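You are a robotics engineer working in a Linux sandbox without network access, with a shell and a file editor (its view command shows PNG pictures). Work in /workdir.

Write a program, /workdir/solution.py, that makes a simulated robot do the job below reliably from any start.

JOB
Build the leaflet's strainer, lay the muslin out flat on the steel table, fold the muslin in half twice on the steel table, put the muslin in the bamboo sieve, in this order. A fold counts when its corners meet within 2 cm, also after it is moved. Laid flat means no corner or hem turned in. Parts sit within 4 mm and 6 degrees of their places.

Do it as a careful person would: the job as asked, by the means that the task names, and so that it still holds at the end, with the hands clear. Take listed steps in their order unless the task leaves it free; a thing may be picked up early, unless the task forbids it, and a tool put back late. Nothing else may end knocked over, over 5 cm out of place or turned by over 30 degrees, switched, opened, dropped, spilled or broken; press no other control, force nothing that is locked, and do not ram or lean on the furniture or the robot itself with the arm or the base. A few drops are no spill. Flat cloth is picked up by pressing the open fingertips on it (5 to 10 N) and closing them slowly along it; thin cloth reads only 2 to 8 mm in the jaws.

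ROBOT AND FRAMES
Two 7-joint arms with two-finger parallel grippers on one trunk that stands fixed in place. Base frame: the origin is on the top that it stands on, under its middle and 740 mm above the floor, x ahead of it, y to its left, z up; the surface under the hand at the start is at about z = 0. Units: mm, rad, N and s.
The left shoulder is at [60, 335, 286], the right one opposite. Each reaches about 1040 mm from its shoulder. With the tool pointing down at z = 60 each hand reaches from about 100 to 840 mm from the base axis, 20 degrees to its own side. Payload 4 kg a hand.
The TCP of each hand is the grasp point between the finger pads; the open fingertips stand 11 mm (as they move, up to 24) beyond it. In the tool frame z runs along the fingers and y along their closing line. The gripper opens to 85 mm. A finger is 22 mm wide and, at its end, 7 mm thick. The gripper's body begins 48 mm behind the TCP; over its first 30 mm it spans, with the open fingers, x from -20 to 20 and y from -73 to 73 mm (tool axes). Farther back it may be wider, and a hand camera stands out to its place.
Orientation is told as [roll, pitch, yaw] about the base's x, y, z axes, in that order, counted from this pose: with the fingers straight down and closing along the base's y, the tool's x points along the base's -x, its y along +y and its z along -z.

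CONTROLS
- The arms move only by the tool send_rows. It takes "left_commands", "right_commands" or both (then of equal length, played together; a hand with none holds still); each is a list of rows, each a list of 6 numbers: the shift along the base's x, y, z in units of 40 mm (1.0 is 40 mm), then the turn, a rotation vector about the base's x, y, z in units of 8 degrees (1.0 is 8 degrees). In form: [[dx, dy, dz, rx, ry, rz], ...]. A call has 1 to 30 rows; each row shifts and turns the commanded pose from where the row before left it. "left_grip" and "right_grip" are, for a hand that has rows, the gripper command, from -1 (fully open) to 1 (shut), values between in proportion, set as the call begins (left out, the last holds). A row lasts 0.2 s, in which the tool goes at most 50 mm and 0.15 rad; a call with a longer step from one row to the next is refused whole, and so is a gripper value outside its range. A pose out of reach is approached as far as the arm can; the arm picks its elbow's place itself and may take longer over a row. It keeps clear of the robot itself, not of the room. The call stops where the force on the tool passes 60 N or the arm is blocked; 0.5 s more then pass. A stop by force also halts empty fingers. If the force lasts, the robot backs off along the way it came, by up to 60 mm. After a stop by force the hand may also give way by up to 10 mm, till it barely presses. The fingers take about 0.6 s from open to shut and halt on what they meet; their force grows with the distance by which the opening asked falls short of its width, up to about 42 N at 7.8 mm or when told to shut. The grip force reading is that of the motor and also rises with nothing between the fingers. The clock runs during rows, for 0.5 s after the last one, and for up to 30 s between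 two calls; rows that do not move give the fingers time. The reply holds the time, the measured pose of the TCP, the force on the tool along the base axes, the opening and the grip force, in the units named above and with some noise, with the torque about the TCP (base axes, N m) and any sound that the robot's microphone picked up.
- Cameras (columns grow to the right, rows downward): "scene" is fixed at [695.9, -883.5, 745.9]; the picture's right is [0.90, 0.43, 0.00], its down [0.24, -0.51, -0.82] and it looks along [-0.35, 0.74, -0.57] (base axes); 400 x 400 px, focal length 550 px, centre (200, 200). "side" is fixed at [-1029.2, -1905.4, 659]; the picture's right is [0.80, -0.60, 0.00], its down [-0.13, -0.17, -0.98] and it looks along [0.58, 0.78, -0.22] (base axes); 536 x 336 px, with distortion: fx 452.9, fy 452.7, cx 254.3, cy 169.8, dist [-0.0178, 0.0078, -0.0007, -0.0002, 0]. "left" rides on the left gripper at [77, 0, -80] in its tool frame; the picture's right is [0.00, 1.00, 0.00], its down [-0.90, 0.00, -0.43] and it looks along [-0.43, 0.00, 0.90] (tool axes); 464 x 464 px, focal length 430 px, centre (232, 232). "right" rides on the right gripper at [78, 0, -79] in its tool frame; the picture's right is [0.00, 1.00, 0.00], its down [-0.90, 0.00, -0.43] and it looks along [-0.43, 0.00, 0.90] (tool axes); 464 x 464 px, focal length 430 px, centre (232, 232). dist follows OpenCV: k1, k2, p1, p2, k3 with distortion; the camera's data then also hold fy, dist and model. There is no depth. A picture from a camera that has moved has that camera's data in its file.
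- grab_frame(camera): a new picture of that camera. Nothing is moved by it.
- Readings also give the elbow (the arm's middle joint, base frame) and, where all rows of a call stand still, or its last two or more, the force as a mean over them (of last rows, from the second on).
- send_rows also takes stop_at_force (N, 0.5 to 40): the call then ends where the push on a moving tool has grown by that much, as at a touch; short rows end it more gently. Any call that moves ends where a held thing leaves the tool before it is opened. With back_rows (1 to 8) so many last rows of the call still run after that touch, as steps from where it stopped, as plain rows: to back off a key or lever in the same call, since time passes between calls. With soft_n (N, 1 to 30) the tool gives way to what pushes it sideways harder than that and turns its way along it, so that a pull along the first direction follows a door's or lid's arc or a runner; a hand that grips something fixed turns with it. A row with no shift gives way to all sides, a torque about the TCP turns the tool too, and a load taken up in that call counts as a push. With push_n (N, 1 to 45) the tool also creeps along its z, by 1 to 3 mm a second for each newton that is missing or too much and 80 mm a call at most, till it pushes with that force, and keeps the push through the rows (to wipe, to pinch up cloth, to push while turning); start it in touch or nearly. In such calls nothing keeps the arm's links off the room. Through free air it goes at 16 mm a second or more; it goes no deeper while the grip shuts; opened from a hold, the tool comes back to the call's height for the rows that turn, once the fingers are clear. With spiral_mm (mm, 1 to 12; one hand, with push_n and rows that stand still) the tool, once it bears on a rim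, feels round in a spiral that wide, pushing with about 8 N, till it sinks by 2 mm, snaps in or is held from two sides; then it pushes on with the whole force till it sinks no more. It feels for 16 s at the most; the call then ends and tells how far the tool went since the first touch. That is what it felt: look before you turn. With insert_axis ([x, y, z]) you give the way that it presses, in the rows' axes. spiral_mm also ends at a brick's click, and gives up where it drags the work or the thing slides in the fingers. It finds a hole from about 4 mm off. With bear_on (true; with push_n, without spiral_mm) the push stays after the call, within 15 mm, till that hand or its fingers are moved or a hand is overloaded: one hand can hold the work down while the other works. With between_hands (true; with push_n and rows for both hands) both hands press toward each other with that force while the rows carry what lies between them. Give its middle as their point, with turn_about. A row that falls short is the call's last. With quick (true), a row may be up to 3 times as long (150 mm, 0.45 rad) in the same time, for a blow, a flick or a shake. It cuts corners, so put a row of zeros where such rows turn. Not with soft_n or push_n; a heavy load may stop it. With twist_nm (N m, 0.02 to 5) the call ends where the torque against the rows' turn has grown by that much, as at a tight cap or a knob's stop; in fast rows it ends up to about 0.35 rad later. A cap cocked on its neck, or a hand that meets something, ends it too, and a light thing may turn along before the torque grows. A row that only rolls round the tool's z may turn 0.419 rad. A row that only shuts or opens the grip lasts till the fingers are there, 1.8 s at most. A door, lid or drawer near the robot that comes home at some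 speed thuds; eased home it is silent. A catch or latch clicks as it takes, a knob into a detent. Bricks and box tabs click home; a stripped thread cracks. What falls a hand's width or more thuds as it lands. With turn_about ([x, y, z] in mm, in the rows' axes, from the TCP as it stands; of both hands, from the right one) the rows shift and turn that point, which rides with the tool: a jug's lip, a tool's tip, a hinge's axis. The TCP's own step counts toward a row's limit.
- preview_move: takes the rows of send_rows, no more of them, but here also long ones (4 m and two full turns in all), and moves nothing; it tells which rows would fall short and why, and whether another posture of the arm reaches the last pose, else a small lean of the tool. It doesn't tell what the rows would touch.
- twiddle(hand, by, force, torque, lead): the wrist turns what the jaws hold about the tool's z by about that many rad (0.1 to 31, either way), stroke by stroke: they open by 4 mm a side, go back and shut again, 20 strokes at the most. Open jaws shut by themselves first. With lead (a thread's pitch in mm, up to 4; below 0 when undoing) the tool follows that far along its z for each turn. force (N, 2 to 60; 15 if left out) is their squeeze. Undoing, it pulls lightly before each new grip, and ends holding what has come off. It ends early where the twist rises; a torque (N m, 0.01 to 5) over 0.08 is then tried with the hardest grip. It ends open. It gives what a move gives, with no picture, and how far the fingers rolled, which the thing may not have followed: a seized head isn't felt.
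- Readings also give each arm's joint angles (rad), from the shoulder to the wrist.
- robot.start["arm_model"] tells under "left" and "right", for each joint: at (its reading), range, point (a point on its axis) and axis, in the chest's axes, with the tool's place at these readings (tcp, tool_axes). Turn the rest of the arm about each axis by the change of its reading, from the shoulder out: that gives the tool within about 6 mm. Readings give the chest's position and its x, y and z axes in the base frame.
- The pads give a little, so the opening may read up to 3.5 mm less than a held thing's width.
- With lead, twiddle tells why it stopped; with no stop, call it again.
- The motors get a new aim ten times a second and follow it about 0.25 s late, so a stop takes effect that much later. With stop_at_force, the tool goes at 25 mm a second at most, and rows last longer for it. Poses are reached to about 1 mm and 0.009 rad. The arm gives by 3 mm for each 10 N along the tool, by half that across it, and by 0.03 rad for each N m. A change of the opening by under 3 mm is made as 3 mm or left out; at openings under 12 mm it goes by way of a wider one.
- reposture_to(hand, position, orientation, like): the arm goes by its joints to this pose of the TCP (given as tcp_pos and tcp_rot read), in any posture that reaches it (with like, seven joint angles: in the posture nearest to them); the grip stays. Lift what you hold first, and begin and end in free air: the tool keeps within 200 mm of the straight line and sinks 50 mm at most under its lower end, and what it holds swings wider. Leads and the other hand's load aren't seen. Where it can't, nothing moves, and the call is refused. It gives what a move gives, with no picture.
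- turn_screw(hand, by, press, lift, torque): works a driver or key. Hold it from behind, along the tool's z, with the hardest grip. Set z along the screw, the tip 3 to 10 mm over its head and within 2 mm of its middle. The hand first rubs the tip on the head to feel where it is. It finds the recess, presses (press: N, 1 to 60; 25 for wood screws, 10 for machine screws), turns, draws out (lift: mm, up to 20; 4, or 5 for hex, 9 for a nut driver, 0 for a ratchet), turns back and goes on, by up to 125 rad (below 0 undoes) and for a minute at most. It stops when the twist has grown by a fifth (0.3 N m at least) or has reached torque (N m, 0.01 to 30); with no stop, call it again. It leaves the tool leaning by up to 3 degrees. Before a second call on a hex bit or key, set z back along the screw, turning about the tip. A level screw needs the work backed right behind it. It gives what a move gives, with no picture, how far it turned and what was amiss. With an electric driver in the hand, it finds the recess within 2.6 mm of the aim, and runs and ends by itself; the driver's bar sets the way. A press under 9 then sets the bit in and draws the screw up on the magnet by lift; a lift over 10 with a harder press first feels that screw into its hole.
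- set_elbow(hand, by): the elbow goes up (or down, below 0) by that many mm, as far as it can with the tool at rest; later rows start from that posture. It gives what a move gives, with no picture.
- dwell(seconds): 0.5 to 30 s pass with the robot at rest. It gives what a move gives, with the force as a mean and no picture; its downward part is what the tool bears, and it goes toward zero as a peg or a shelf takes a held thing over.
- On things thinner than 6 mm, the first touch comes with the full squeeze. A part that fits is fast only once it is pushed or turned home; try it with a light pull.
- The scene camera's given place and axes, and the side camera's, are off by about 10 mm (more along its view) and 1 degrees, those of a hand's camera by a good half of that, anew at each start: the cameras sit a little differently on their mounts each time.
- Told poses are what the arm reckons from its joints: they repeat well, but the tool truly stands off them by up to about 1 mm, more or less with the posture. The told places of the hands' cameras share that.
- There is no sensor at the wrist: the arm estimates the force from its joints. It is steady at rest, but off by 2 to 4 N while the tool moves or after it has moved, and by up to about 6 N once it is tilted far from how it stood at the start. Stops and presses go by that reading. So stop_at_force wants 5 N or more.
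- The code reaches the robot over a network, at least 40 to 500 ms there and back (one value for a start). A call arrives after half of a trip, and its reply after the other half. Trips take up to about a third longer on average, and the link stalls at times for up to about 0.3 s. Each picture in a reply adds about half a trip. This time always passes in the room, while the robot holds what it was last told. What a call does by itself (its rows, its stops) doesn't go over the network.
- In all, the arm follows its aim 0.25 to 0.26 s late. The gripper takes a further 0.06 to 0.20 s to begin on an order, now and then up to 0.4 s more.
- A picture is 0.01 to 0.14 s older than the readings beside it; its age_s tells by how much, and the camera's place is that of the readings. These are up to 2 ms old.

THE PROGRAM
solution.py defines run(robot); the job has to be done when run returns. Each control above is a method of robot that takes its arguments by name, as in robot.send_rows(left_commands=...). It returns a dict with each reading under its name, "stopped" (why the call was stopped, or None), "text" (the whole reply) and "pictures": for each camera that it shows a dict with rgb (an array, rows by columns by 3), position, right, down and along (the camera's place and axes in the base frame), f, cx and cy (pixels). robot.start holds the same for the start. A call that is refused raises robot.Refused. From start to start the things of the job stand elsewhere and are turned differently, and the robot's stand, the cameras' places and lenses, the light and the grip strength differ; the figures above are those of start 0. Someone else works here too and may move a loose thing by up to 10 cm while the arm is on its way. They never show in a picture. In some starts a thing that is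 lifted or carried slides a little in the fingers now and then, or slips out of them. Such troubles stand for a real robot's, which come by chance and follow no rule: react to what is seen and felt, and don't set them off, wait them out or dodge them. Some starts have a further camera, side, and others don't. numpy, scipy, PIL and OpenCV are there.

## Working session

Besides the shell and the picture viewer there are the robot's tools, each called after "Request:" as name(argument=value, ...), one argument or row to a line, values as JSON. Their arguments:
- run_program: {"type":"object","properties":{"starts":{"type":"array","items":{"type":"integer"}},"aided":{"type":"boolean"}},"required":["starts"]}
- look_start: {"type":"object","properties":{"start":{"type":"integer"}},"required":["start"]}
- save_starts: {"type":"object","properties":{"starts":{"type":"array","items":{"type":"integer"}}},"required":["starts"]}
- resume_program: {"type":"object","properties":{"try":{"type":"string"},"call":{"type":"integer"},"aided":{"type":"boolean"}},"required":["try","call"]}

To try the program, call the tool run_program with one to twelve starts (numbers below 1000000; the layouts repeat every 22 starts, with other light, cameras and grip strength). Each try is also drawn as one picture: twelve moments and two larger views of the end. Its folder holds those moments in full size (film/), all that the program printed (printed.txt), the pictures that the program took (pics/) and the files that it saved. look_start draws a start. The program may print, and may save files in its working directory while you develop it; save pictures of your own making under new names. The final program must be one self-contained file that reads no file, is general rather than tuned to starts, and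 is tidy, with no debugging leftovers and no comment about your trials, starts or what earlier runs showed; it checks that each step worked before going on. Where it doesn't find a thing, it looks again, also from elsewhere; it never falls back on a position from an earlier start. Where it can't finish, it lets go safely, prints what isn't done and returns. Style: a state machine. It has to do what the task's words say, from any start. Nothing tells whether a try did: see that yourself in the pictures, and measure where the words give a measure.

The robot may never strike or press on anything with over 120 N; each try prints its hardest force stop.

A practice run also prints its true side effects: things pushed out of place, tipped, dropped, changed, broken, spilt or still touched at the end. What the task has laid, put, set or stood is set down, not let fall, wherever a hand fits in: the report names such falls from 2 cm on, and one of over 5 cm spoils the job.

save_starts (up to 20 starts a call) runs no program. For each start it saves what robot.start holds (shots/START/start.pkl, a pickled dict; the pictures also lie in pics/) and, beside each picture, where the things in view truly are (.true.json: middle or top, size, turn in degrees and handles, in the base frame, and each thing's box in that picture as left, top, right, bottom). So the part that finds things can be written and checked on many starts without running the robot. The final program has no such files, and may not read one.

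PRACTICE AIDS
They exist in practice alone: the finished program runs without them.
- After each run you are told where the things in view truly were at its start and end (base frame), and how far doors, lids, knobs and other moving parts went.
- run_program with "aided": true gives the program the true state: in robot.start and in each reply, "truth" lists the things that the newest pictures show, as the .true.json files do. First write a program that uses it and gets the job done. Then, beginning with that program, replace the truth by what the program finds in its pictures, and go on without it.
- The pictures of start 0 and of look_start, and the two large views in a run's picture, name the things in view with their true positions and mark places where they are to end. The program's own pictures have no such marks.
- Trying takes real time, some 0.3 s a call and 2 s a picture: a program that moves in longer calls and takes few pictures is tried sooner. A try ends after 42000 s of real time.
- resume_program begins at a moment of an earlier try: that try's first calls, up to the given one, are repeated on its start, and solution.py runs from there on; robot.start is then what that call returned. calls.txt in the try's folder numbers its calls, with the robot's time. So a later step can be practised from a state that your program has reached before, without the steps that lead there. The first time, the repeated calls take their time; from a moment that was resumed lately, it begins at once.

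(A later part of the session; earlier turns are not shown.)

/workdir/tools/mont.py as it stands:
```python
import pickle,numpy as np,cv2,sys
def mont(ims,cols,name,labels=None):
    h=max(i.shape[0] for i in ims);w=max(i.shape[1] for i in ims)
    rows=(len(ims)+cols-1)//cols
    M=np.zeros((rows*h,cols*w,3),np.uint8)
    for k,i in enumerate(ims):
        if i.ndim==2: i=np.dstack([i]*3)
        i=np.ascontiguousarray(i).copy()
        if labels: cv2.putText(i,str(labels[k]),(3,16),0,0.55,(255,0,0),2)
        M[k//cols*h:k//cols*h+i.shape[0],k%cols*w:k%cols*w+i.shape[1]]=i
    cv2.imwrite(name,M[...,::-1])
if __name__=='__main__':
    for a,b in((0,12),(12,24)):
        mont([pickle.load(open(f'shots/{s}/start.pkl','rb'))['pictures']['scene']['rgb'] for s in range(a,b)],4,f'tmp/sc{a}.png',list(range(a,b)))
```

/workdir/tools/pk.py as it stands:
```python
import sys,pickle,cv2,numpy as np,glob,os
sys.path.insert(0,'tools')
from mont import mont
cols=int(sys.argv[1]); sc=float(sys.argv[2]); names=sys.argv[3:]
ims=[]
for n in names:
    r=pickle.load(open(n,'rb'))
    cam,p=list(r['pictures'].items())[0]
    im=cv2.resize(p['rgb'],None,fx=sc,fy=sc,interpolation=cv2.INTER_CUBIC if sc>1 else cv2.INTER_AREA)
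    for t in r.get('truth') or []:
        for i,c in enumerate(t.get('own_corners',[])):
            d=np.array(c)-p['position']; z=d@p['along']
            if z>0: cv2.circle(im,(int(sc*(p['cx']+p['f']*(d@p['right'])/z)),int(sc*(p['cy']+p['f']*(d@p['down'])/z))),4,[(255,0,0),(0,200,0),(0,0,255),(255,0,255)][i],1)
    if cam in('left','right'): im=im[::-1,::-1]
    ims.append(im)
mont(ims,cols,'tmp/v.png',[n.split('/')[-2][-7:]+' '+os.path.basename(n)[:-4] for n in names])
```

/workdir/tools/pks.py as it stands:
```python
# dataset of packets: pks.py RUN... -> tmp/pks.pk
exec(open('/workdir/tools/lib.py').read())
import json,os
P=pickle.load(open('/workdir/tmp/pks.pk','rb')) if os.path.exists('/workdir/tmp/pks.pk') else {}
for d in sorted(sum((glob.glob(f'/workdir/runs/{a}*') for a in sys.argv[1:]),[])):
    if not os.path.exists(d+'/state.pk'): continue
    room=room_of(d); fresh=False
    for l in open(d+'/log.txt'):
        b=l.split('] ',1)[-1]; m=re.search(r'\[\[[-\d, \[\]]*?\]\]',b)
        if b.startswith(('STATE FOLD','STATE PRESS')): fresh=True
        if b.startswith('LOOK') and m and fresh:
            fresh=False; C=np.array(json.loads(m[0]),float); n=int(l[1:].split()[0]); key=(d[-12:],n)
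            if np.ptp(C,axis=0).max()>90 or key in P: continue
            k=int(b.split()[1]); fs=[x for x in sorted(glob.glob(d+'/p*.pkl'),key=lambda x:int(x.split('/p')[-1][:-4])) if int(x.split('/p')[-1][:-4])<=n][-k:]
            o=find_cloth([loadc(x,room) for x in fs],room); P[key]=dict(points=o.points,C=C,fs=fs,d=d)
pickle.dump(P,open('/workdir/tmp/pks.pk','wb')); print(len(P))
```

```bash
cd /workdir && cat src/30_outline.py; sed -n 1,140p src/20_vision.py
```

```text
# ---------------------------------------------------------------- the muslin's outline

FINE = Grid((-20, -340), (700, 520), 1.5)


@dataclass
class Tip:
    """A place where the outline comes to a point."""
    place: np.ndarray
    outward: np.ndarray
    angle: float
    index: int


@dataclass
class Outline:
    points: np.ndarray        # 2 mm apart, anticlockwise
    hidden: np.ndarray = ()   # those of them beyond which no camera could see

    @cached_property
    def area(self):
        return cv2.contourArea(self.points)

    @cached_property
    def middle(self):
        moments = cv2.moments(self.points)
        return np.array([moments["m10"], moments["m01"]]) / moments["m00"]

    @cached_property
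    def box(self):
        """The corners of the smallest rectangle round it, anticlockwise, with a long side first."""
        corners = cv2.boxPoints(cv2.minAreaRect(self.points)).astype(float)
        corners = corners[np.argsort(heading((corners - corners.mean(axis=0)).T))]
        return np.roll(corners, -length(np.diff(corners[:3], axis=0)).argmax(), axis=0)

    @cached_property
    def size(self):
        return length(np.diff(self.box[:3], axis=0))

    @cached_property
    def corners(self):
        """Where the lines of its four sides meet, in the order of the box's corners."""
        lines = []
        for a, b in zip(self.box, np.roll(self.box, -1, axis=0)):
            along, inside = (self.points - a) @ (b - a) / length(b - a) ** 2, (self.points - self.middle) @ across(b - a)
            side = self.points[(np.abs(along - 0.5) < 0.38) & (inside < 0)]
            way, point = cv2.fitLine(side, cv2.DIST_HUBER, 0, 0.01, 0.01).reshape(2, 2)
            lines.append(np.cross([*point, 1], [*way, 0]))
        meetings = np.cross(np.roll(lines, 1, axis=0), lines)
        return meetings[:, :2] / meetings[:, 2:]

    @cached_property
    def sides(self):
        return length(np.roll(self.corners, -1, axis=0) - self.corners)

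    @cached_property
    def extremes(self):
        """How far it reaches out at each corner, along both sides: hems may bow inward between these points."""
        axes, places = unit(np.diff(self.box[:3], axis=0)), []
        for corner in self.corners:
            ways, distances = axes * np.sign(axes @ (corner - self.middle))[:, None], length(self.points - corner)
            places.append((self.points[distances < distances.min() + 18] @ ways.T).max(axis=0) @ ways)
        return np.array(places)

    @cached_property
    def dents(self):
        """How far the outline stays from each of its corners. A blunt tip counts for more."""
        short, blunt = (length(places[:, None] - self.points).min(axis=1) for places in (self.corners, self.extremes))
        return np.maximum(short, blunt + 5.5)

    @cached_property
    def tips(self):
        behind, ahead = (unit(sum(np.roll(self.points, way * k, axis=0) - self.points for k in range(8, 22)))
                         for way in (1, -1))
        angles = (heading(behind.T) - heading(ahead.T)) % 360
        sharpest = np.min([np.roll(angles, k) for k in range(-11, 12)], axis=0)
        return [Tip(self.points[k].astype(float), -unit(behind[k] + ahead[k]), angles[k], k)
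                for k in np.flatnonzero((angles == sharpest) & (angles < 155))]

    def stretch(self, first, second):
        """The outline's points from one tip on to another."""
        return np.roll(self.points, -first.index, axis=0)[:(second.index - first.index) % len(self.points) + 1]


def rim_of(mask, grid):
    """Evenly spaced points round the mask's largest patch."""
    rim = max(cv2.findContours(mask, cv2.RETR_EXTERNAL, cv2.CHAIN_APPROX_NONE)[0], key=len)[:, 0]
    points = gaussian_filter1d(grid.place(rim), 1.2, axis=0, mode="wrap")
    run = np.cumsum(length(points - np.roll(points, 1, axis=0)))
    return np.float32(np.column_stack([np.interp(np.arange(0, run[-1], 2), run, v, period=run[-1]) for v in points.T]))


def find_cloth(views, room):
    """The outline of what is warm in colour in every view of it and has a sharp edge, unlike the steel's reflections."""
    x, y = FINE.points.transpose(2, 0, 1)
    on_table = (x < room.wall - 10) & (y < room.left_edge - 6)
    maps, proofs = [], 0
    for view in views:
        for solid in room.solids():
            view.hide(solid)
        glare = cv2.GaussianBlur(view.rgb[..., 0], (0, 0), 0.8) > 246
        maps.append(view.from_above(np.maximum(view.warmth, np.where(glare, 0.06, -1)), FINE, 2))
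        proofs = proofs + view.from_above(2 - glare, FINE, 2)[0]
    seen = on_table & (proofs > 1.5)
    warmth = np.min([np.where(clear, warm, 1) for warm, clear in maps], axis=0) * seen
    disc = cv2.getStructuringElement(cv2.MORPH_ELLIPSE, (9, 9))
    smooth = cv2.GaussianBlur(warmth, (0, 0), 1)
    contrast = np.max([cv2.morphologyEx(cv2.GaussianBlur(warm, (0, 0), 1), cv2.MORPH_GRADIENT, disc)
                       * cv2.erode(np.uint8(clear), disc, iterations=2) for warm, clear in maps], axis=0)
    best, core = 3.0, None
    for level in np.arange(0.015, 0.061, 0.005):
        patches = cv2.morphologyEx(np.uint8((smooth > level) & (smooth < 0.13)), cv2.MORPH_OPEN, np.ones((3, 3)))
        for rim in cv2.findContours(patches, cv2.RETR_EXTERNAL, cv2.CHAIN_APPROX_NONE)[0]:
            score = (np.minimum(contrast[rim[:, 0, 1], rim[:, 0, 0]], 0.06) - 0.025).sum()
            if score > best and cv2.contourArea(rim) * FINE.cell ** 2 > 2500:
                best, core = score, cv2.fillPoly(np.zeros_like(patches), [rim], 1)
    if core is None:
        return None
    high, low = cv2.dilate(smooth, disc), cv2.erode(smooth, disc)
    edge = (2 * warmth > high + low) & (high - low > 0.025)
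    points = rim_of((cv2.dilate(core, disc) & edge) | cv2.erode(core, np.ones((3, 3))), FINE)
    hidden = sample(cv2.erode(np.uint8(seen), disc), FINE.pixel(points)[None])[0] < 0.5
    return Outline(points, points[hidden])


def find_cloth_in(sieve, view):
    """The outline of what covers the sieve, as far as its rim, or None."""
    grid = Grid(tuple(sieve.pose[:2] - 130), tuple(sieve.pose[:2] + 130), 1.5)
    within = np.abs(to_local(sieve.pose, at_height(grid.points, sieve.pose[2]))).max(axis=-1) < 113
    cloth = within & (view.from_above(pale(*view.tint), grid, sieve.pose[2] + 8)[0] > 0.5)
    cloth = cv2.morphologyEx(np.uint8(cloth), cv2.MORPH_OPEN, np.ones((5, 5)))
    return Outline(rim_of(cloth, grid)) if cloth.sum() * grid.cell ** 2 > 2500 else None


def sharp_edges(view, grid):
    """The points of the grid that lie on a long, sharp edge. The steel's reflections are blurred."""
    light = sample(np.sqrt(view.balanced) @ [2, 0, -1], view.project(at_height(grid.points, 0)))
    fine, coarse = (np.hypot(*np.gradient(cv2.GaussianBlur(light, (0, 0), width))) for width in (1.3, 4))
    _, labels, stats, _ = cv2.connectedComponentsWithStats(np.uint8(fine - coarse > 0.09))
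    return grid.points[(labels > 0) & (stats[labels, cv2.CC_STAT_AREA] > 60)]


def hem_beyond(view, point, outward, reach):
    """How far beyond the point the outermost sharp edge lies in a close view, or None."""
    steps = np.arange(-reach, reach, 0.3)
    lines = point + steps[:, None] * outward + np.arange(-8.5, 9, 0.5)[:, None, None] * across(outward)
    pixels = view.project(at_height(lines, 2))
    colours = sample(np.sqrt(view.balanced), pixels).reshape(7, 5, -1, 3).mean(axis=1)
    colours += 2 * (colours - colours.mean(axis=2, keepdims=True))
    fine, coarse = (gaussian_filter1d(colours, width, axis=1, order=1) for width in (2, 9))
    visible = cv2.erode(sample(view.clear, pixels), np.ones((1, 15))).reshape(7, 5, -1).min(axis=1) > 0.99
    found = []
    for sharpness in (length(fine) - length(coarse)) * visible:
        peaks, _ = find_peaks(sharpness, height=max(0.15, 0.2 * sharpness.max()))
        found.extend(steps[peaks[-1:]])
    if len(found) > 3 and np.sort(np.abs(found - np.median(found)))[3] < 3:
        return np.median(found)
    return None


# ---------------------------------------------------------------- pictures

@dataclass(frozen=True)
class Grid:
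    """A map of the table top: rows run along x, columns along y."""
    low: tuple
    high: tuple
    cell: float

    @cached_property
    def points(self):
        spans = [np.arange(a, b, self.cell) for a, b in zip(self.low, self.high)]
        return np.stack(np.meshgrid(*spans, indexing="ij"), axis=-1)

    def pixel(self, points):
        return ((np.asarray(points)[..., :2] - self.low) / self.cell)[..., ::-1]

    def place(self, pixels):
        return np.asarray(pixels)[..., ::-1] * self.cell + self.low


ROOM = Grid((-100, -620), (800, 700), 3.0)


def sample(image, pixels):
    """The image's values at an array (n, m, 2) of pixels, and 0 outside it."""
    pixels = np.clip(pixels, -1e4, 1e4).astype(np.float32)
    return cv2.remap(image.astype(np.float32), pixels[..., 0], pixels[..., 1], cv2.INTER_LINEAR)


class View:
    """A hand camera's picture, with that camera's mounting error and, once known, its colour cast."""

    def __init__(self, picture, hand, mount, cast=None):
        self.hand, self.mount, self.known_cast = hand, mount, cast
        self.rgb = np.asarray(picture["rgb"], np.float32)
        self.told_place = np.array(picture["position"], float)
        self.told_axes = np.array([picture["right"], picture["down"], picture["along"]], float).T
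        self.focal, self.centre = picture["f"], np.array([picture["cx"], picture["cy"]]) - 0.5
        self.clear = np.zeros(self.rgb.shape[:2], np.uint8)
        self.clear[2:-2, 2:-2] = 1

    def camera(self, mount=None):
        mount = self.mount if mount is None else mount
        return self.told_place + self.told_axes @ mount[:3], self.told_axes @ axes_of(mount)

    def project(self, points, mount=None):
        place, axes = self.camera(mount)
        local = (np.asarray(points) - place) @ axes
        return self.centre + self.focal * local[..., :2] / np.maximum(local[..., 2:], 1.0)

    def rays(self, pixels):
        return unit(at_height((np.asarray(pixels) - self.centre) / self.focal, 1.0) @ self.camera()[1].T)

    def hide(self, points):
        """Leaves out what a solid with these corners covers."""
        place, axes = self.camera()
        ahead = points[(points - place) @ axes[:, 2] > 15]
        if len(ahead) > 2:
            cv2.fillConvexPoly(self.clear, cv2.convexHull(self.project(ahead).astype(np.int32)), 0)

    def without(self, things):
        """A copy of the view that leaves these things out."""
        view = copy.copy(self)
        view.clear = self.clear.copy()
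        for thing in things:
            for solid in thing.solids():
                view.hide(solid)
        return view

    def from_above(self, image, grid, z):
        """The image laid on the plane at height z, and where on it the camera has a clear view."""
        pixels = self.project(at_height(grid.points, z))
        seen = sample(self.clear, pixels) > 0.99
        return sample(image, pixels) * seen, seen

    @cached_property
    def cast(self):
        """The steel's colour in this picture."""
        logs = np.log(cv2.GaussianBlur(self.rgb, (0, 0), 1.0) + 1)
        red, yellow = logs[..., 0] - logs[..., 1], logs[..., 1] - logs[..., 2]
        grey = (self.clear > 0) & (logs[..., 1] > 4) & (self.rgb.max(axis=2) < 245)
        counts, reds, yellows = np.histogram2d(red[grey], yellow[grey], 50, [(-0.2, 0.14), (-0.26, 0.14)])
        i, j = np.unravel_index(cv2.GaussianBlur(counts, (0, 0), 2).argmax(), counts.shape)
        return np.exp([reds[i:i + 2].mean(), 0, -yellows[j:j + 2].mean()])

    @cached_property
    def balanced(self):
        """The picture, coloured so that the steel is grey."""
        return self.rgb / np.float32(self.cast if self.known_cast is None else self.known_cast)

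    @cached_property
    def tint(self):
        """How much redder and how much yellower each pixel is than the steel."""
        r, g, b = cv2.split(np.log(cv2.GaussianBlur(self.balanced, (0, 0), 0.8) + 8))
        return r - g, g - b

    @cached_property
    def warmth(self):
        """Red against blue, little changed by shade."""
        r, _, b = cv2.split(cv2.GaussianBlur(self.balanced, (0, 0), 0.6))
        return (r - b) / (r + b + 250)


def finger_boxes(opening):
    """The room that the two fingers take, in the hand's frame."""
    return [((-15, 15), ((opening / 2 - 3) * side, (opening / 2 + thickness) * side), (opening / 7 + low, 45))
            for side in (-1, 1) for thickness, low in ((20, -27), (45, 0))]


# ---------------------------------------------------------------- rigid parts

@dataclass(frozen=True)
class Shape:
    name: str
    boxes: tuple               # each as its spans along x, y and z
    period: float              # the turn after which it looks the same
    warm: int = 1              # 1 where it is redder than the steel, -1 where it is bluer
    coloured: Callable = None  # tells from a pixel's tint whether it may be of this part
    bevel: float = 0.0

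    @cached_property
    def size(self):
        return np.ptp(np.vstack([box_corners(box) for box in self.boxes]), axis=0)


def batten(bar_y, bar_z, half_width, height, bevel=1.6):
    """A bar with a block at each end."""
    blocks = [(x, (-half_width, half_width), (0.5, height)) for x in ((121, 133.5), (-133.5, -121))]
    return Shape("batten", (((-121, 121), bar_y, bar_z), *blocks), 180, 1,
                 lambda red, yellow: (red > 0.2) & (yellow < red + 0.06), bevel)


PAN = Shape("pan", (((-120, 120), (-95, 95), (0, 75)),), 180, -1,
            lambda red, yellow: red + yellow < -0.35)
SIEVE = Shape("sieve", (((-108, 108), (-108, 108), (0, 42)),), 90, 1,
              lambda red, yellow: (red > 0.08) & (red < 0.4) & (yellow > 0.27) & (yellow > red))
BATTEN = batten((-7.5, 7.5), (0.5, 17), 11.5, 25)
```

```bash
cd /workdir && cat tools/lib.py; cat tmp/r_repinch.py | head -40; cat tmp/r_iron.py | head -30; grep -a "LOOK" runs/097_start225/log.txt | tail -3; python3 tools/pk.py 3 1 runs/097_start225/p644.pkl runs/097_start225/p645.pkl runs/097_start225/p648.pkl runs/097_start225/p662.pkl runs/097_start225/p680.pkl runs/097_start225/p624.pkl
```

```text
import glob,pickle,sys,time
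sys.path.insert(0,'/workdir/tools')
from mont import mont
for f in sorted(glob.glob('/workdir/src/[1-8]*.py')): exec(compile(open(f).read(),f,'exec'))
np.set_printoptions(precision=1,suppress=True,linewidth=200)
def load(f,mounts):
    r=pickle.load(open(f,'rb')); h,p=list(r['pictures'].items())[0]; a=r['arms']
    v=View(p,h,mounts[h],r.get('casts',{}).get(h)); rr=np.degrees(a[h+'_tcp_rot']); q=pose(*a[h+'_tcp_pos'],*rr[::-1])
    for b in finger_boxes(a[h+'_gripper_width']): v.hide(to_base(q,box_corners(b)))
    v.truth=r.get('truth'); v.arms=a
    return v
def draw(v,things,sc=1):
    im=cv2.resize(v.rgb.astype(np.uint8),None,fx=sc,fy=sc,interpolation=cv2.INTER_CUBIC)
    m=cv2.resize(v.clear,im.shape[1::-1])==0; im[m]=im[m]//2+np.array([0,60,0],np.uint8)
    for t in things:
        P,_=outline_points(t,v)
        for p in v.project(to_base(t.pose,P)): cv2.circle(im,tuple(int(x) for x in np.clip((p+.5)*sc,-1e4,1e4)),0 if sc<1.5 else 1,(0,255,0),-1)
    return im
def loadp(f):
    r=pickle.load(open(f,'rb')); return load(f,r['mounts'])
def tr(v,name): return [t for t in v.truth if name in t['name'] and 'centre' in t]
def room_of(d):
    st=pickle.load(open(d+'/state.pk','rb')); room=Room(); room.wall,room.right_edge,room.left_edge=st['table']
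    room.things=[Thing(s,np.array(st[s.name])) for s in (LEAFLET,PAN,SIEVE)]; return room
def loadc(f,room):
    v=loadp(f); a=v.arms; o=OTHER[v.hand]; q=pose(*a[o+'_tcp_pos'],*np.degrees(a[o+'_tcp_rot'])[::-1])
    for *c,r in hand_balls(q,a[o+'_gripper_width']): v.hide(c+box_corners([(-r,r)]*3)@v.told_axes.T)
    return v
def ortho(views,o,c=None,half=260,cell=1.6):
    c=np.round(o.middle if c is None else c); G=Grid(tuple(c-half),tuple(c+half),cell)
    ms=[(sample(v.balanced,v.project(at_height(G.points,2))),v.from_above(v.warmth,G,2)[1]) for v in views]
    im=ms[0][0]*0.5
    for a,s in ms[::-1]: im[s]=a[s]
    im=np.clip(im,0,255).astype(np.uint8); P=lambda p:tuple(np.round(G.pixel(p)).astype(int).tolist())
    if o is not None and cell>1.3:
        for p in o.points[::2]: cv2.circle(im,P(p),0,(0,255,0),-1)
        for p in o.hidden: cv2.circle(im,P(p),1,(255,128,0),-1)
        for t in o.tips: cv2.line(im,P(t.place),P(t.place+t.outward*(170-t.angle)/3),(255,255,0),1)
    for t in tr(views[0],'muslin') if views[0].truth else []:
        for i,q in enumerate(t.get('own_corners',[])): cv2.circle(im,P(q),4,[(255,0,0),(0,200,0),(0,0,255),(255,0,255)][i],1)
    return im[::-1,::-1].copy()
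ORDER='ABCDE'
def run(robot):
  try:
    job=restore(Spy(robot)); M=job.muslin; M.folds=1; arms=M.arms
    ends=np.array([[438.7, 256.8], [281.9, 257.6]] if abs(wrap(arms.pose('left')[3]))>90 else [[437.1, 265.2], [282.8, 257.6]])
    start,span=edge_pose(*ends),length(ends[0]-ends[1])-2*INSET
    lines=[line(start,span)]+[line(p,span-2) for p in (start+pose(z=40),*trailing(start,np.array([440,M.room.left_edge-125]),270,DRAPING))]
    course=plan_line(M.room,lines,IN_A_FOLD)[1]; note(course[0],arms.pose('left'),arms.pose('right')); h=['left']; P={'left':course[0]['left']}
    arms.last_yaw={k:p[3] for k,p in course[0].items()}
    arms.grip(HANDS,50,push_n=9); arms.shift(HANDS,(0,0,20)); snap(arms,'o',h)
    M.pinch({k:p+pose(y=-5) for k,p in course[0].items()}); snap(arms,'p',HANDS)
    M.carry(course,1,3,20); M.carry(course,3,-3,30); snap(arms,'h',h); M.follow(course[-3:],17); snap(arms,'d',h)
  except Exception as e: note(traceback.format_exc()); print('EXC',e)
def run(robot):
  try:
    job=restore(Spy(robot)); M=job.muslin; A=job.arms; M.folds=1; M.look()
    def C():
        A.robot.grab_frame(camera='scene'); c=np.array([t['own_corners'] for t in Spy.truth if t['name']=='muslin'][0]); note('C',c.tolist()); return c
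    c=C(); way=unit(c[:,:2].mean(0)-M.place)
    for k,h in ((0,'left'),(3,'right')):
        A.park(OTHER[h])
        for f,t in ((10,1),(40,12)):
            c=C(); p=holding(unwound(h,pose(*c[k,:2]-4*way,0,heading(way)+90)))
            if strain(h,p)>0.5: p=holding(unwound(h,pose(*c[k,:2]-4*way,0,heading(way)+270)))
            q=p-pose(*way*14)
            A.travel({h:q+pose(z=70)},0); A.move({h:[q+pose(z=14),p+pose(z=6)]},step=6)
            A.shift([h],(0,0,0),rest=int(t*5)//3+4,push_n=f); note('F',A.force(h))
            if t>2: A.shift([h],(0,0,0),rest=28,push_n=f); A.shift([h],(0,0,0),rest=28,push_n=f)
            C(); A.shift([h],(0,0,70),step=20); C()
        A.robot.dwell(seconds=10); C()
  except Exception as e: note(traceback.format_exc()); print('EXC',e)
[622 t1452 r4816] LOOK 2 0.49 [319.7 154.8 317.1 156.6] [ 7.1 13.8 12.9  9.5] [359.3 159.6] [([[437, 6, 4], [426, 308, 18], [423, 321, 5], [440, 18, 8]], 21.0, 0.49, [13, 19, 291, 303, 303, 315])]
[637 t1484 r5051] LOOK 2 0.25 [158.6 154.8 160.4 157.3] [12.2  7.  11.7  8.3] [400.2 311.6] [([[470, 389, 3], [479, 369, 18], [477, 382, 13], [475, 379, 3]], 21.0, 0.25, [11, 11, 14, 14, 18, 27])]
[645 t1504 r5118] LOOK 2 0.25 [156.5 157.3 163.8 156.3] [11.9  7.2 13.1  8.6] [401.4 315.8] [([[470, 396, 2], [484, 376, 11], [476, 391, 6], [474, 387, 2]], 17.0, 0.26, [6, 9, 10, 17, 18, 26])]
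```

View /workdir/tmp/v.png

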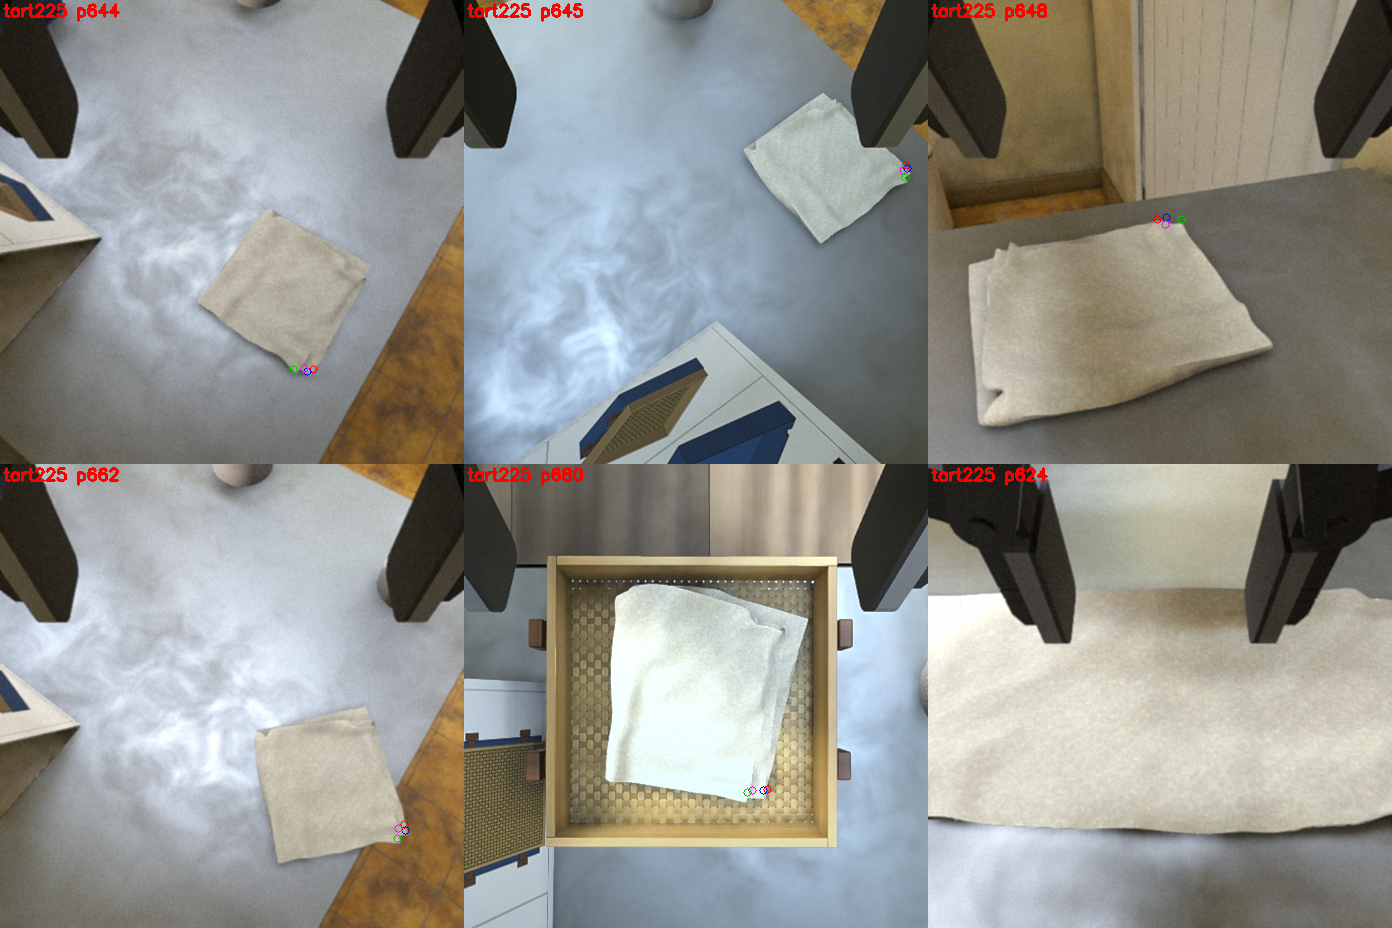

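```bash
cd /workdir && for f in tmp/60_old*.py tmp/src_0{38,42,46,49,51,60,68,73}/6*.py; do echo "== $f"; grep -A3 "def fold" $f | head -12; done; cat tmp/an10.py; cat tools/ds.py
```

```text
== tmp/60_old.py
    def fold(self, sides):
        cost, k, course = min(self.plan_fold(k) for k in sides)
        note('FOLD', cost, k, self.outline.box[k], STYLE['fold'], course and course[-2])
        if course is None:
== tmp/60_old2.py
def folding(box, k, F):
    """The way of side k of the box over to the opposite side, and on past it."""
    side, width, depth = side_of(box, k)
    run = depth - F['bite'] - F['short']
--
    def fold(self, sides, F):
        plans = {k: plan_line(self.room, folding(self.outline.box, k, F), give=(25, 35, 35)) for k in sides}
        k = min(plans, key=lambda k: plans[k][0])
        cost, hold, course = plans[k]
== tmp/60_old3.py
def folding(box, k, F):
    """The way of side k of the box over to the opposite side, and on past it."""
    side, width, depth = side_of(box, k)
    run = depth - F['bite'] - F['short']
--
    def fold(self, sides, F):
        plans = {k: plan_line(self.room, folding(self.outline.box, k, F), give=(25, 35, 35), free=(PITCH,)) for k in sides}
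        k = min(plans, key=lambda k: plans[k][0])
        cost, hold, course = plans[k]
== tmp/60_old4.py
def folding(box, k, F):
    """The way of side k of the box over to the opposite side, and on past it."""
    side, width, depth = side_of(box, k)
    run = depth - F['bite'] - F['short']
--
    def fold(self, sides, F):
        plans = {k: plan_line(self.room, folding(self.outline.box, k, F), give=(25, 35, 35), free=(PITCH,)) for k in sides}
        k = min(plans, key=lambda k: plans[k][0])
        cost, hold, course = plans[k]
== tmp/src_038/60_muslin.py
def folding(corners, F):
    """The way of the first two corners over to the other two."""
    a, b, c, d = corners
    start, end = placed(edge_pose(a, b), pose(F['bite'] - F['opening'] / 2)), placed(edge_pose(d, c), pose(-F['short']))
--
    def fold(self, first, F, F2=None):
        corners = self.outline.corners
        options = []
        for k in range(4) if first else (1, 3):
== tmp/src_042/60_courses.py
def folding(corners, stack):
    """The way of the first two corners over to the other two."""
    a, b, c, d = corners
    start, span, grip = edge_grip(a, b, stack)
== tmp/src_042/65_muslin.py
    def fold(self):
        """Lays one edge on the opposite one: the edge for which this fold and the next are easiest."""
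        options = []
        for k in (1, 3) if self.folds else range(4):
== tmp/src_046/60_courses.py
def folding(corners, stack):
    """The way of the first two corners over to the other two."""
    a, b, c, d = corners
    start, span, grip = edge_grip(a, b, stack, [V['fi'] if stack is STACKS[0] else END_INSET] * 2)
== tmp/src_046/65_muslin.py
    def fold_over(self):
        """Lays one edge on the opposite one: the edge for which this fold and the next are easiest."""
        options, stack, inset = [], self.stack, END_INSET if self.folds else V['fi']
        for k in (1, 3) if self.folds else range(4):
--
    def fold(self):
        """Lifts the muslin by its middle line, so that the halves hang evenly together, and lays them down on each other."""
        if not self.folds or V['direct']:
            return self.fold_over()
== tmp/src_049/60_courses.py
== tmp/src_049/65_muslin.py
    def fold(self):
        """Lifts the muslin by an edge, lays half of it down flipped, and brings that edge back onto the opposite one.

        The pinched edge thus keeps its face up, and the crease that the fingers leave turns it down, not up.
== tmp/src_051/60_courses.py
def folding(corners, stack):
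    """The way of the first two corners over to the other two."""
    a, b, c, d = corners
    start, span, grip = edge_grip(a, b, stack)
--
def folding_cost(room, angle, middle):
    """How hard it would be to fold the muslin twice in this lane, first by the hem that was laid down last."""
    corners = to_base(pose(*middle, 0, angle + V['hem']), HEM / 2 * np.array([[1, -1, 0], [1, 1, 0], [-1, 1, 0], [-1, -1, 0]]))[:, :2]
    first, *second = (plan_edge(room, folding(*fold)[::3], 2.5)[0] for fold in
== tmp/src_051/65_muslin.py
    def fold(self):
        """Lays one edge on the opposite one, by sight. The first is the hem that was laid down last, as this undoes its curl."""
        options, stack = [], self.stack
        for k in (1, 3) if self.folds else range(4):
== tmp/src_060/60_courses.py
def folding(corners, open_side=0):
    """The way of the first two corners over to the other two. In the second fold, the hems lie to the left (1) or the right (-1)."""
    a, b, c, d = corners
    near = edge_pose(a, b)[YAW]
--
def folding_cost(room, angle, middle):
    """How hard it would be to fold the muslin twice in this lane, first by the hem that was laid down last."""
    corners = to_base(pose(*middle, 0, angle + V['hem']), HEM / 2 * np.array([[1, -1, 0], [1, 1, 0], [-1, 1, 0], [-1, -1, 0]]))[:, :2]
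    first, *second = (plan_edge(room, folding(*fold)[::3], 2.5)[0] for fold in
== tmp/src_060/65_muslin.py
    def fold(self):
        """Lays one edge on the opposite one, by sight. The first is the hem that was laid down last, as this undoes its curl."""
        options, stack = [], self.stack
        for k in (1, 3) if self.folds else range(4):
== tmp/src_068/60_courses.py
def folding(corners):
    """The way of two hands with the first two corners over to the other two."""
    a, b, c, d = corners
    start, span, grip = edge_grip(a, b, STACKS[0])
--
def folding_cost(room, angle, middle):
    """How hard it would be to fold the muslin in this lane towards the hem that was laid down last."""
    corners = to_base(pose(*middle, 0, angle), HEM / 2 * np.array([[-1, 1, 0], [-1, -1, 0], [1, -1, 0], [1, 1, 0]]))[:, :2]
    return min(plan_line(room, folding(corners)[::3], IN_A_FOLD, 2.5)[0], 4) / 2
== tmp/src_068/65_muslin.py
    def folds(self):
        return len(self.open_sides)

    @property
--
    def fold_first(self):
        """Lays one hem on the opposite one, and goes on till the cameras show the crease in the middle."""
        options = []
        for k in range(4):
--
    def fold_second(self):
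        """Takes one end of the strip at the table's edge, and turns it over like a page onto the other."""
== tmp/src_073/60_courses.py
def folding_lanes_in(room, width):
    """The same for doubled cloth of this width, which the hands lay down leaning forward and apart."""
    rim = at_height(box_corners([(-110, 0, 77), np.linspace(-width, width, 5) / 2]), 10)
    span, lean = width - 2 * INSET, 15 * (width < HEM)
== tmp/src_073/65_muslin.py
    def fold(self):
        """Lifts the muslin by its middle, so that its halves come to hang edge on edge, and trails them onto the table."""
        plan = self.plan_fold()
        if plan is None:
exec(open('/workdir/tools/lib.py').read())
DS=pickle.load(open('/workdir/tmp/ds.pk','rb'))
f=lambda a:str(np.round(a).astype(int).tolist()).replace(' ','')
K=int(sys.argv[1]); rows=[]
for key,s in DS.items():
    if s['k']!=K or key[0][:3]<'079': continue
    F=edge_pose(*s['ends']); L0=to_local(F,s['C0']); 
    if K==0: order=[np.argmax(L0[:,:2]@d) for d in ((1,1),(-1,1),(1,-1),(-1,-1))]
    else:
        a=np.argsort(-L0[:,0]); order=list(a[:2][np.argsort(-L0[a[:2],2])])+list(a[2:][np.argsort(L0[a[2:],2])])
    L0=L0[order]; o1=Outline(s['o1'][0]); G=pose(*o1.middle,0,270); L1=to_local(G,s['C1'])[order]
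    ideal=np.sign(L0[:,:2])*[153,153 if K==0 else 74]
    dev=np.c_[(L0[:,:2]-ideal)*np.sign(ideal),L0[:,2]]
    if K==0: g=[L1[0]-L1[1],(L1[2]-L1[3])*[1,-1,1]]; m=max(length(np.array(g)[:,:2])); out=f(g)
    else: m=length((L1[:,None]-L1)[...,:2]).max(); out=f(np.c_[(L1-L1.mean(0))[:,:2],L1[:,2]])
    rows.append((m,key[0][-3:],key[1],s['g'],'pre',f(dev),'post',out))
for r in sorted(rows): print(round(r[0]),*r[1:])
# dataset of folds: ds.py RUN... -> tmp/ds.pk (appends)
exec(open('/workdir/tools/lib.py').read())
import json,os
DS=pickle.load(open('/workdir/tmp/ds.pk','rb')) if os.path.exists('/workdir/tmp/ds.pk') else {}
def outl(d,room,l):
    n=int(l[1:].split()[0]); k=int(l.split('LOOK ')[1].split()[0])
    fs=[x for x in sorted(glob.glob(d+'/p*.pkl')) if int(x.split('/p')[-1][:-4])<=n][-k:]
    o=find_cloth([loadc(x,room) for x in fs],room); return o.points,fs
for d in sorted(sum((glob.glob(f'/workdir/runs/{a}*') for a in sys.argv[1:]),[])):
    if not os.path.exists(d+'/state.pk'): continue
    on=None; C0=None; room=room_of(d)
    for l in open(d+'/log.txt'):
        b=l.split('] ',1)[-1]; m=re.search(r'\[\[[-\d, \[\]]*?\]\]',b); C=m and np.array(json.loads(m[0]),float)
        if b.startswith('LOOK') and C is not None:
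            if on is not None and C0 is not None:
                key=(d[-12:],on[2])
                if key not in DS: DS[key]=dict(k=on[0],ends=on[1],C0=C0,C1=C,g=g,off=off,o0=outl(d,room,l0),o1=outl(d,room,l),hems=hems,d=d)
            on=None; C0=C; l0=l
        elif b.startswith('FOLD') and 'None' not in b: hems=[]; on=int(b[5]),np.array([float(x) for x in re.findall(r'-?\d+\.?\d*',b[b.rindex('([['):])[:4]]).reshape(2,2),int(l[1:].split()[0])
        elif b.startswith('hems'): hems.append(eval(b[5:]))
        elif b.startswith('pinched'): x=[float(x) for x in re.findall(r'-?\d+\.?\d*',b)]; g,off=x[:2],x[2:]
        elif b.startswith(('SETBACK','PROPPED')): on=None
pickle.dump(DS,open('/workdir/tmp/ds.pk','wb')); print(len(DS))
```

```bash
cd /workdir && (python3 tools/ds.py 096 097 & python3 tools/pks.py 096 097; wait) && python3 tmp/an10.py 1 | tail -62
```

```text
197
195
14 189 218 [3.2, 2.9] pre [[4,3,8],[2,-3,3],[2,-2,2],[2,4,11]] post [[2,8,1],[2,-5,1],[-2,-5,6],[-2,2,14]]
14 208 209 [3.1, 4.3] pre [[-6,-5,13],[5,-1,3],[1,2,1],[7,1,11]] post [[9,2,1],[-4,3,8],[-3,-5,3],[-3,-1,14]]
14 160 294 [3.1, 4.1] pre [[0,0,11],[4,-3,1],[-9,9,3],[-1,-1,24]] post [[5,5,1],[-7,-3,6],[3,3,8],[0,-5,28]]
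15 153 191 [6.0, 3.2] pre [[3,-4,9],[-7,7,4],[-5,0,11],[-4,-8,20]] post [[-8,-6,1],[1,4,2],[1,2,18],[5,0,26]]
15 206 232 [2.8, 3.6] pre [[0,1,5],[4,2,1],[5,-3,4],[-1,1,12]] post [[5,3,1],[-8,-4,2],[0,-2,7],[2,2,12]]
15 179 202 [2.8, 3.7] pre [[-4,-6,7],[5,-1,5],[2,3,1],[-5,2,8]] post [[-2,-7,8],[-3,1,1],[-3,3,5],[8,4,10]]
15 221 307 [4.5, 4.5] pre [[5,-3,6],[2,0,5],[1,4,4],[-7,-8,18]] post [[0,3,1],[-3,-1,1],[-5,4,8],[7,-5,22]]
15 181 198 [3.2, 2.8] pre [[5,3,1],[2,2,1],[-9,3,5],[2,5,7]] post [[-3,1,1],[-5,-2,4],[10,0,7],[-3,2,7]]
15 225 411 [5.1, 2.9] pre [[-8,0,15],[1,1,1],[0,0,1],[-13,3,3]] post [[-2,3,1],[-2,0,8],[-4,-4,8],[10,2,8]]
15 223 199 [3.8, 5.2] pre [[-2,3,7],[4,-7,2],[-1,3,7],[-7,0,8]] post [[2,5,4],[2,1,3],[-10,-4,11],[5,-1,12]]
16 211 187 [2.9, 4.0] pre [[5,0,5],[2,2,1],[0,-6,11],[3,2,14]] post [[-2,-2,1],[-2,1,1],[-2,-5,14],[8,7,14]]
16 162 179 [2.7, 2.7] pre [[-5,-6,9],[4,1,1],[0,-3,11],[6,2,12]] post [[7,5,5],[-6,-4,8],[1,-2,13],[-2,0,15]]
16 171 235 [3.6, 3.3] pre [[-13,-2,5],[-1,5,1],[-5,-1,11],[-1,-1,20]] post [[3,-8,4],[1,8,5],[-2,-2,14],[-1,1,23]]
16 195 408 [3.3, 4.1] pre [[-2,-2,14],[3,3,2],[-2,-2,11],[-5,-10,19]] post [[3,9,1],[-5,3,8],[-5,-5,13],[6,-6,21]]
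16 180 506 [3.1, 4.4] pre [[3,-4,13],[3,-1,6],[-1,-5,3],[3,-1,3]] post [[0,6,1],[-4,-2,8],[10,0,8],[-6,-6,8]]
16 195 548 [3.3, 3.0] pre [[-4,2,10],[-2,3,7],[-3,8,1],[-1,0,1]] post [[5,3,1],[-8,-4,1],[-4,-1,5],[7,2,6]]
16 194 234 [3.2, 2.5] pre [[0,4,8],[-4,-1,5],[0,3,1],[0,3,13]] post [[-3,0,1],[-3,-5,1],[-2,-1,3],[8,7,20]]
16 224 171 [2.9, 3.1] pre [[7,-3,8],[2,0,4],[4,3,3],[-7,7,12]] post [[-6,-2,1],[8,6,1],[2,0,18],[-4,-6,15]]
16 219 611 [3.1, 3.6] pre [[-1,-1,10],[-12,-5,10],[3,8,5],[4,-4,11]] post [[1,1,4],[0,-9,1],[-4,7,5],[3,1,16]]
17 200 226 [3.1, 3.1] pre [[3,3,3],[-1,-4,1],[2,-2,1],[-3,5,6]] post [[0,3,4],[-1,-8,2],[-4,-1,6],[6,7,9]]
17 220 369 [3.2, 4.0] pre [[0,-8,6],[1,2,1],[4,-7,1],[1,-4,5]] post [[1,-3,1],[3,7,11],[-6,-7,3],[3,3,9]]
17 161 242 [5.2, 3.1] pre [[3,-1,6],[0,4,6],[-3,0,11],[3,-1,13]] post [[5,4,1],[4,4,2],[-7,-8,12],[-2,0,7]]
17 176 285 [3.2, 2.9] pre [[5,-10,6],[0,-7,1],[-14,1,5],[1,-1,8]] post [[-3,-4,2],[-3,-2,3],[11,4,9],[-6,2,10]]
18 170 186 [5.2, 2.8] pre [[5,4,8],[0,3,8],[4,0,9],[-4,2,13]] post [[-2,4,1],[9,5,1],[-3,-4,15],[-5,-6,13]]
18 195 236 [3.7, 3.0] pre [[-3,-2,17],[4,3,1],[1,-4,10],[2,1,14]] post [[7,8,1],[-9,-1,5],[1,-5,12],[1,-3,15]]
18 215 455 [2.8, 2.4] pre [[-2,-3,14],[3,-1,4],[3,4,1],[-1,-6,10]] post [[9,8,1],[-2,-1,1],[-8,1,4],[2,-7,13]]
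19 154 186 [4.0, 2.8] pre [[6,-1,1],[-1,4,1],[-7,3,4],[-1,7,5]] post [[2,5,1],[4,5,2],[4,-3,4],[-10,-6,4]]
19 163 176 [3.5, 3.3] pre [[-3,-6,20],[-3,2,8],[1,5,5],[-6,-2,8]] post [[4,4,1],[5,2,2],[-13,-4,6],[5,-1,13]]
19 192 200 [3.2, 4.0] pre [[-17,5,12],[3,-1,4],[-1,2,9],[3,4,10]] post [[4,-10,1],[-1,-4,1],[-1,4,10],[-2,8,11]]
19 149 204 [8.7, 3.5] pre [[5,5,7],[-4,-3,2],[-3,4,7],[-2,-2,14]] post [[-12,-6,4],[2,1,7],[4,5,11],[5,0,17]]
20 217 592 [5.1, 5.1] pre [[-2,-9,20],[2,-2,11],[-2,3,5],[1,3,6]] post [[4,12,1],[-11,4,1],[3,-8,11],[5,-8,11]]
20 175 208 [3.6, 3.2] pre [[1,5,7],[4,6,1],[5,-2,13],[6,1,17]] post [[4,7,1],[0,7,6],[-4,-12,16],[0,-1,22]]
20 177 256 [4.0, 4.0] pre [[3,3,9],[0,2,8],[-8,5,4],[4,3,6]] post [[0,4,1],[2,4,2],[8,0,13],[-10,-8,10]]
21 199 201 [3.1, 3.1] pre [[-1,-2,2],[4,1,1],[5,-10,1],[3,2,13]] post [[4,0,3],[-4,2,4],[-4,-10,5],[4,9,16]]
21 190 202 [3.2, 3.5] pre [[4,-6,5],[2,1,2],[3,4,2],[-4,11,3]] post [[-2,-8,4],[-3,-4,5],[-3,0,8],[9,10,3]]
21 216 289 [3.6, 2.9] pre [[0,-1,16],[-3,-5,8],[1,2,2],[-15,-4,4]] post [[4,10,1],[-6,-9,1],[-8,0,7],[12,0,14]]
22 225 622 [2.9, 3.5] pre [[-6,-1,8],[5,-5,4],[4,-4,5],[-9,-1,18]] post [[1,0,3],[-9,-5,3],[-2,2,13],[11,4,18]]
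22 219 292 [2.9, 3.1] pre [[0,4,9],[1,4,7],[1,9,5],[-3,5,8]] post [[5,6,4],[4,6,4],[-12,-8,7],[3,-4,18]]
22 142 306 [4.5, 8.1] pre [[-3,1,17],[-16,5,1],[0,-2,2],[-1,8,4]] post [[3,8,1],[1,8,4],[-1,-14,6],[-3,-4,8]]
23 144 254 [8.7, 4.3] pre [[1,-14,17],[-1,8,1],[1,9,1],[3,-10,2]] post [[0,-10,1],[-1,9,10],[0,12,8],[0,-11,11]]
23 190 502 [6.4, 4.0] pre [[0,-4,12],[2,-5,1],[-4,-1,1],[-12,2,11]] post [[-4,-3,1],[-6,-5,1],[-3,-1,2],[12,10,14]]
24 157 179 [2.8, 2.4] pre [[6,1,7],[2,0,1],[5,3,1],[-10,-6,18]] post [[5,9,1],[4,7,2],[-14,-6,1],[6,-9,19]]
26 146 201 [8.3, 3.6] pre [[6,-1,5],[-1,-2,3],[-6,1,1],[1,-4,8]] post [[-15,-10,2],[3,6,5],[6,6,5],[6,0,15]]
26 213 352 [2.7, 2.7] pre [[6,-1,3],[2,-9,1],[6,-9,1],[-3,-4,11]] post [[2,13,8],[-1,-2,7],[-9,-11,3],[7,-1,17]]
27 218 215 [3.6, 5.2] pre [[-9,-12,20],[2,-19,8],[-11,9,8],[-4,11,10]] post [[0,-2,1],[-12,-12,4],[5,4,14],[6,8,16]]
27 167 315 [2.9, 2.9] pre [[-7,1,9],[5,-1,1],[5,-5,2],[-12,4,5]] post [[-3,-3,1],[-10,-4,9],[-1,-1,5],[14,9,12]]
28 198 271 [2.4, 2.1] pre [[-8,1,19],[5,-10,1],[-3,0,4],[4,-4,9]] post [[7,12,1],[-7,-12,4],[-3,-4,6],[4,5,12]]
29 176 466 [4.0, 4.5] pre [[-1,-9,22],[0,-11,12],[1,6,1],[-8,4,12]] post [[-10,-9,1],[-8,-9,2],[4,11,1],[14,8,12]]
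30 213 173 [3.6, 2.7] pre [[1,4,13],[-24,-8,8],[-9,3,4],[-3,5,5]] post [[-7,-2,2],[14,-13,1],[3,8,5],[-9,6,4]]
31 217 389 [4.4, 2.5] pre [[-9,7,16],[5,-8,5],[1,1,1],[3,2,8]] post [[1,6,1],[-11,-18,1],[4,2,2],[6,8,13]]
31 187 600 [4.8, 2.3] pre [[-2,1,7],[6,3,5],[5,5,4],[-8,-1,8]] post [[-9,-13,1],[-7,1,1],[-1,6,6],[16,6,9]]
32 216 432 [3.6, 3.6] pre [[6,-6,5],[-2,7,1],[-1,-1,4],[-1,-4,17]] post [[-13,-17,1],[5,9,5],[-1,3,7],[8,5,18]]
33 222 263 [2.4, 2.7] pre [[5,2,1],[0,6,1],[-9,4,6],[2,7,7]] post [[-8,-6,1],[-10,-10,1],[18,7,6],[2,9,8]]
35 190 286 [2.9, 3.2] pre [[7,-13,2],[2,5,2],[-2,4,3],[3,-9,9]] post [[-8,-15,1],[7,17,1],[0,2,2],[1,-3,11]]
36 166 252 [3.6, 3.2] pre [[5,1,6],[7,2,2],[-12,-10,6],[2,2,9]] post [[-6,-2,1],[-14,-4,3],[6,-12,11],[15,18,5]]
39 180 341 [3.7, 4.4] pre [[2,-7,9],[0,-3,1],[3,-5,2],[-2,4,10]] post [[0,-1,1],[-3,-2,10],[-10,-15,6],[12,17,7]]
40 199 402 [3.6, 3.1] pre [[-5,7,10],[6,-17,1],[7,-5,1],[-14,3,14]] post [[-10,-1,1],[-6,-11,2],[-7,-4,4],[23,17,12]]
43 168 239 [3.6, 3.1] pre [[6,1,4],[1,2,1],[5,0,1],[-9,0,2]] post [[-8,-3,4],[-16,-14,5],[2,7,1],[20,10,2]]
45 158 232 [3.9, 2.7] pre [[0,5,3],[6,-6,1],[0,2,7],[-1,5,9]] post [[5,5,1],[4,2,1],[-19,-21,9],[10,14,1]]
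46 150 309 [4.0, 3.5] pre [[8,1,6],[-4,2,3],[0,7,2],[6,-20,7]] post [[-6,8,6],[15,18,3],[-8,-2,9],[-2,-25,10]]
46 220 211 [3.6, 4.0] pre [[6,-6,1],[3,1,1],[-5,3,1],[6,-6,1]] post [[0,-1,2],[-19,-16,10],[18,12,1],[2,6,2]]
47 213 597 [3.6, 2.7] pre [[1,-12,17],[2,-3,1],[2,-2,9],[-17,-5,12]] post [[0,-3,1],[-1,-1,2],[-23,-4,11],[23,7,13]]
```

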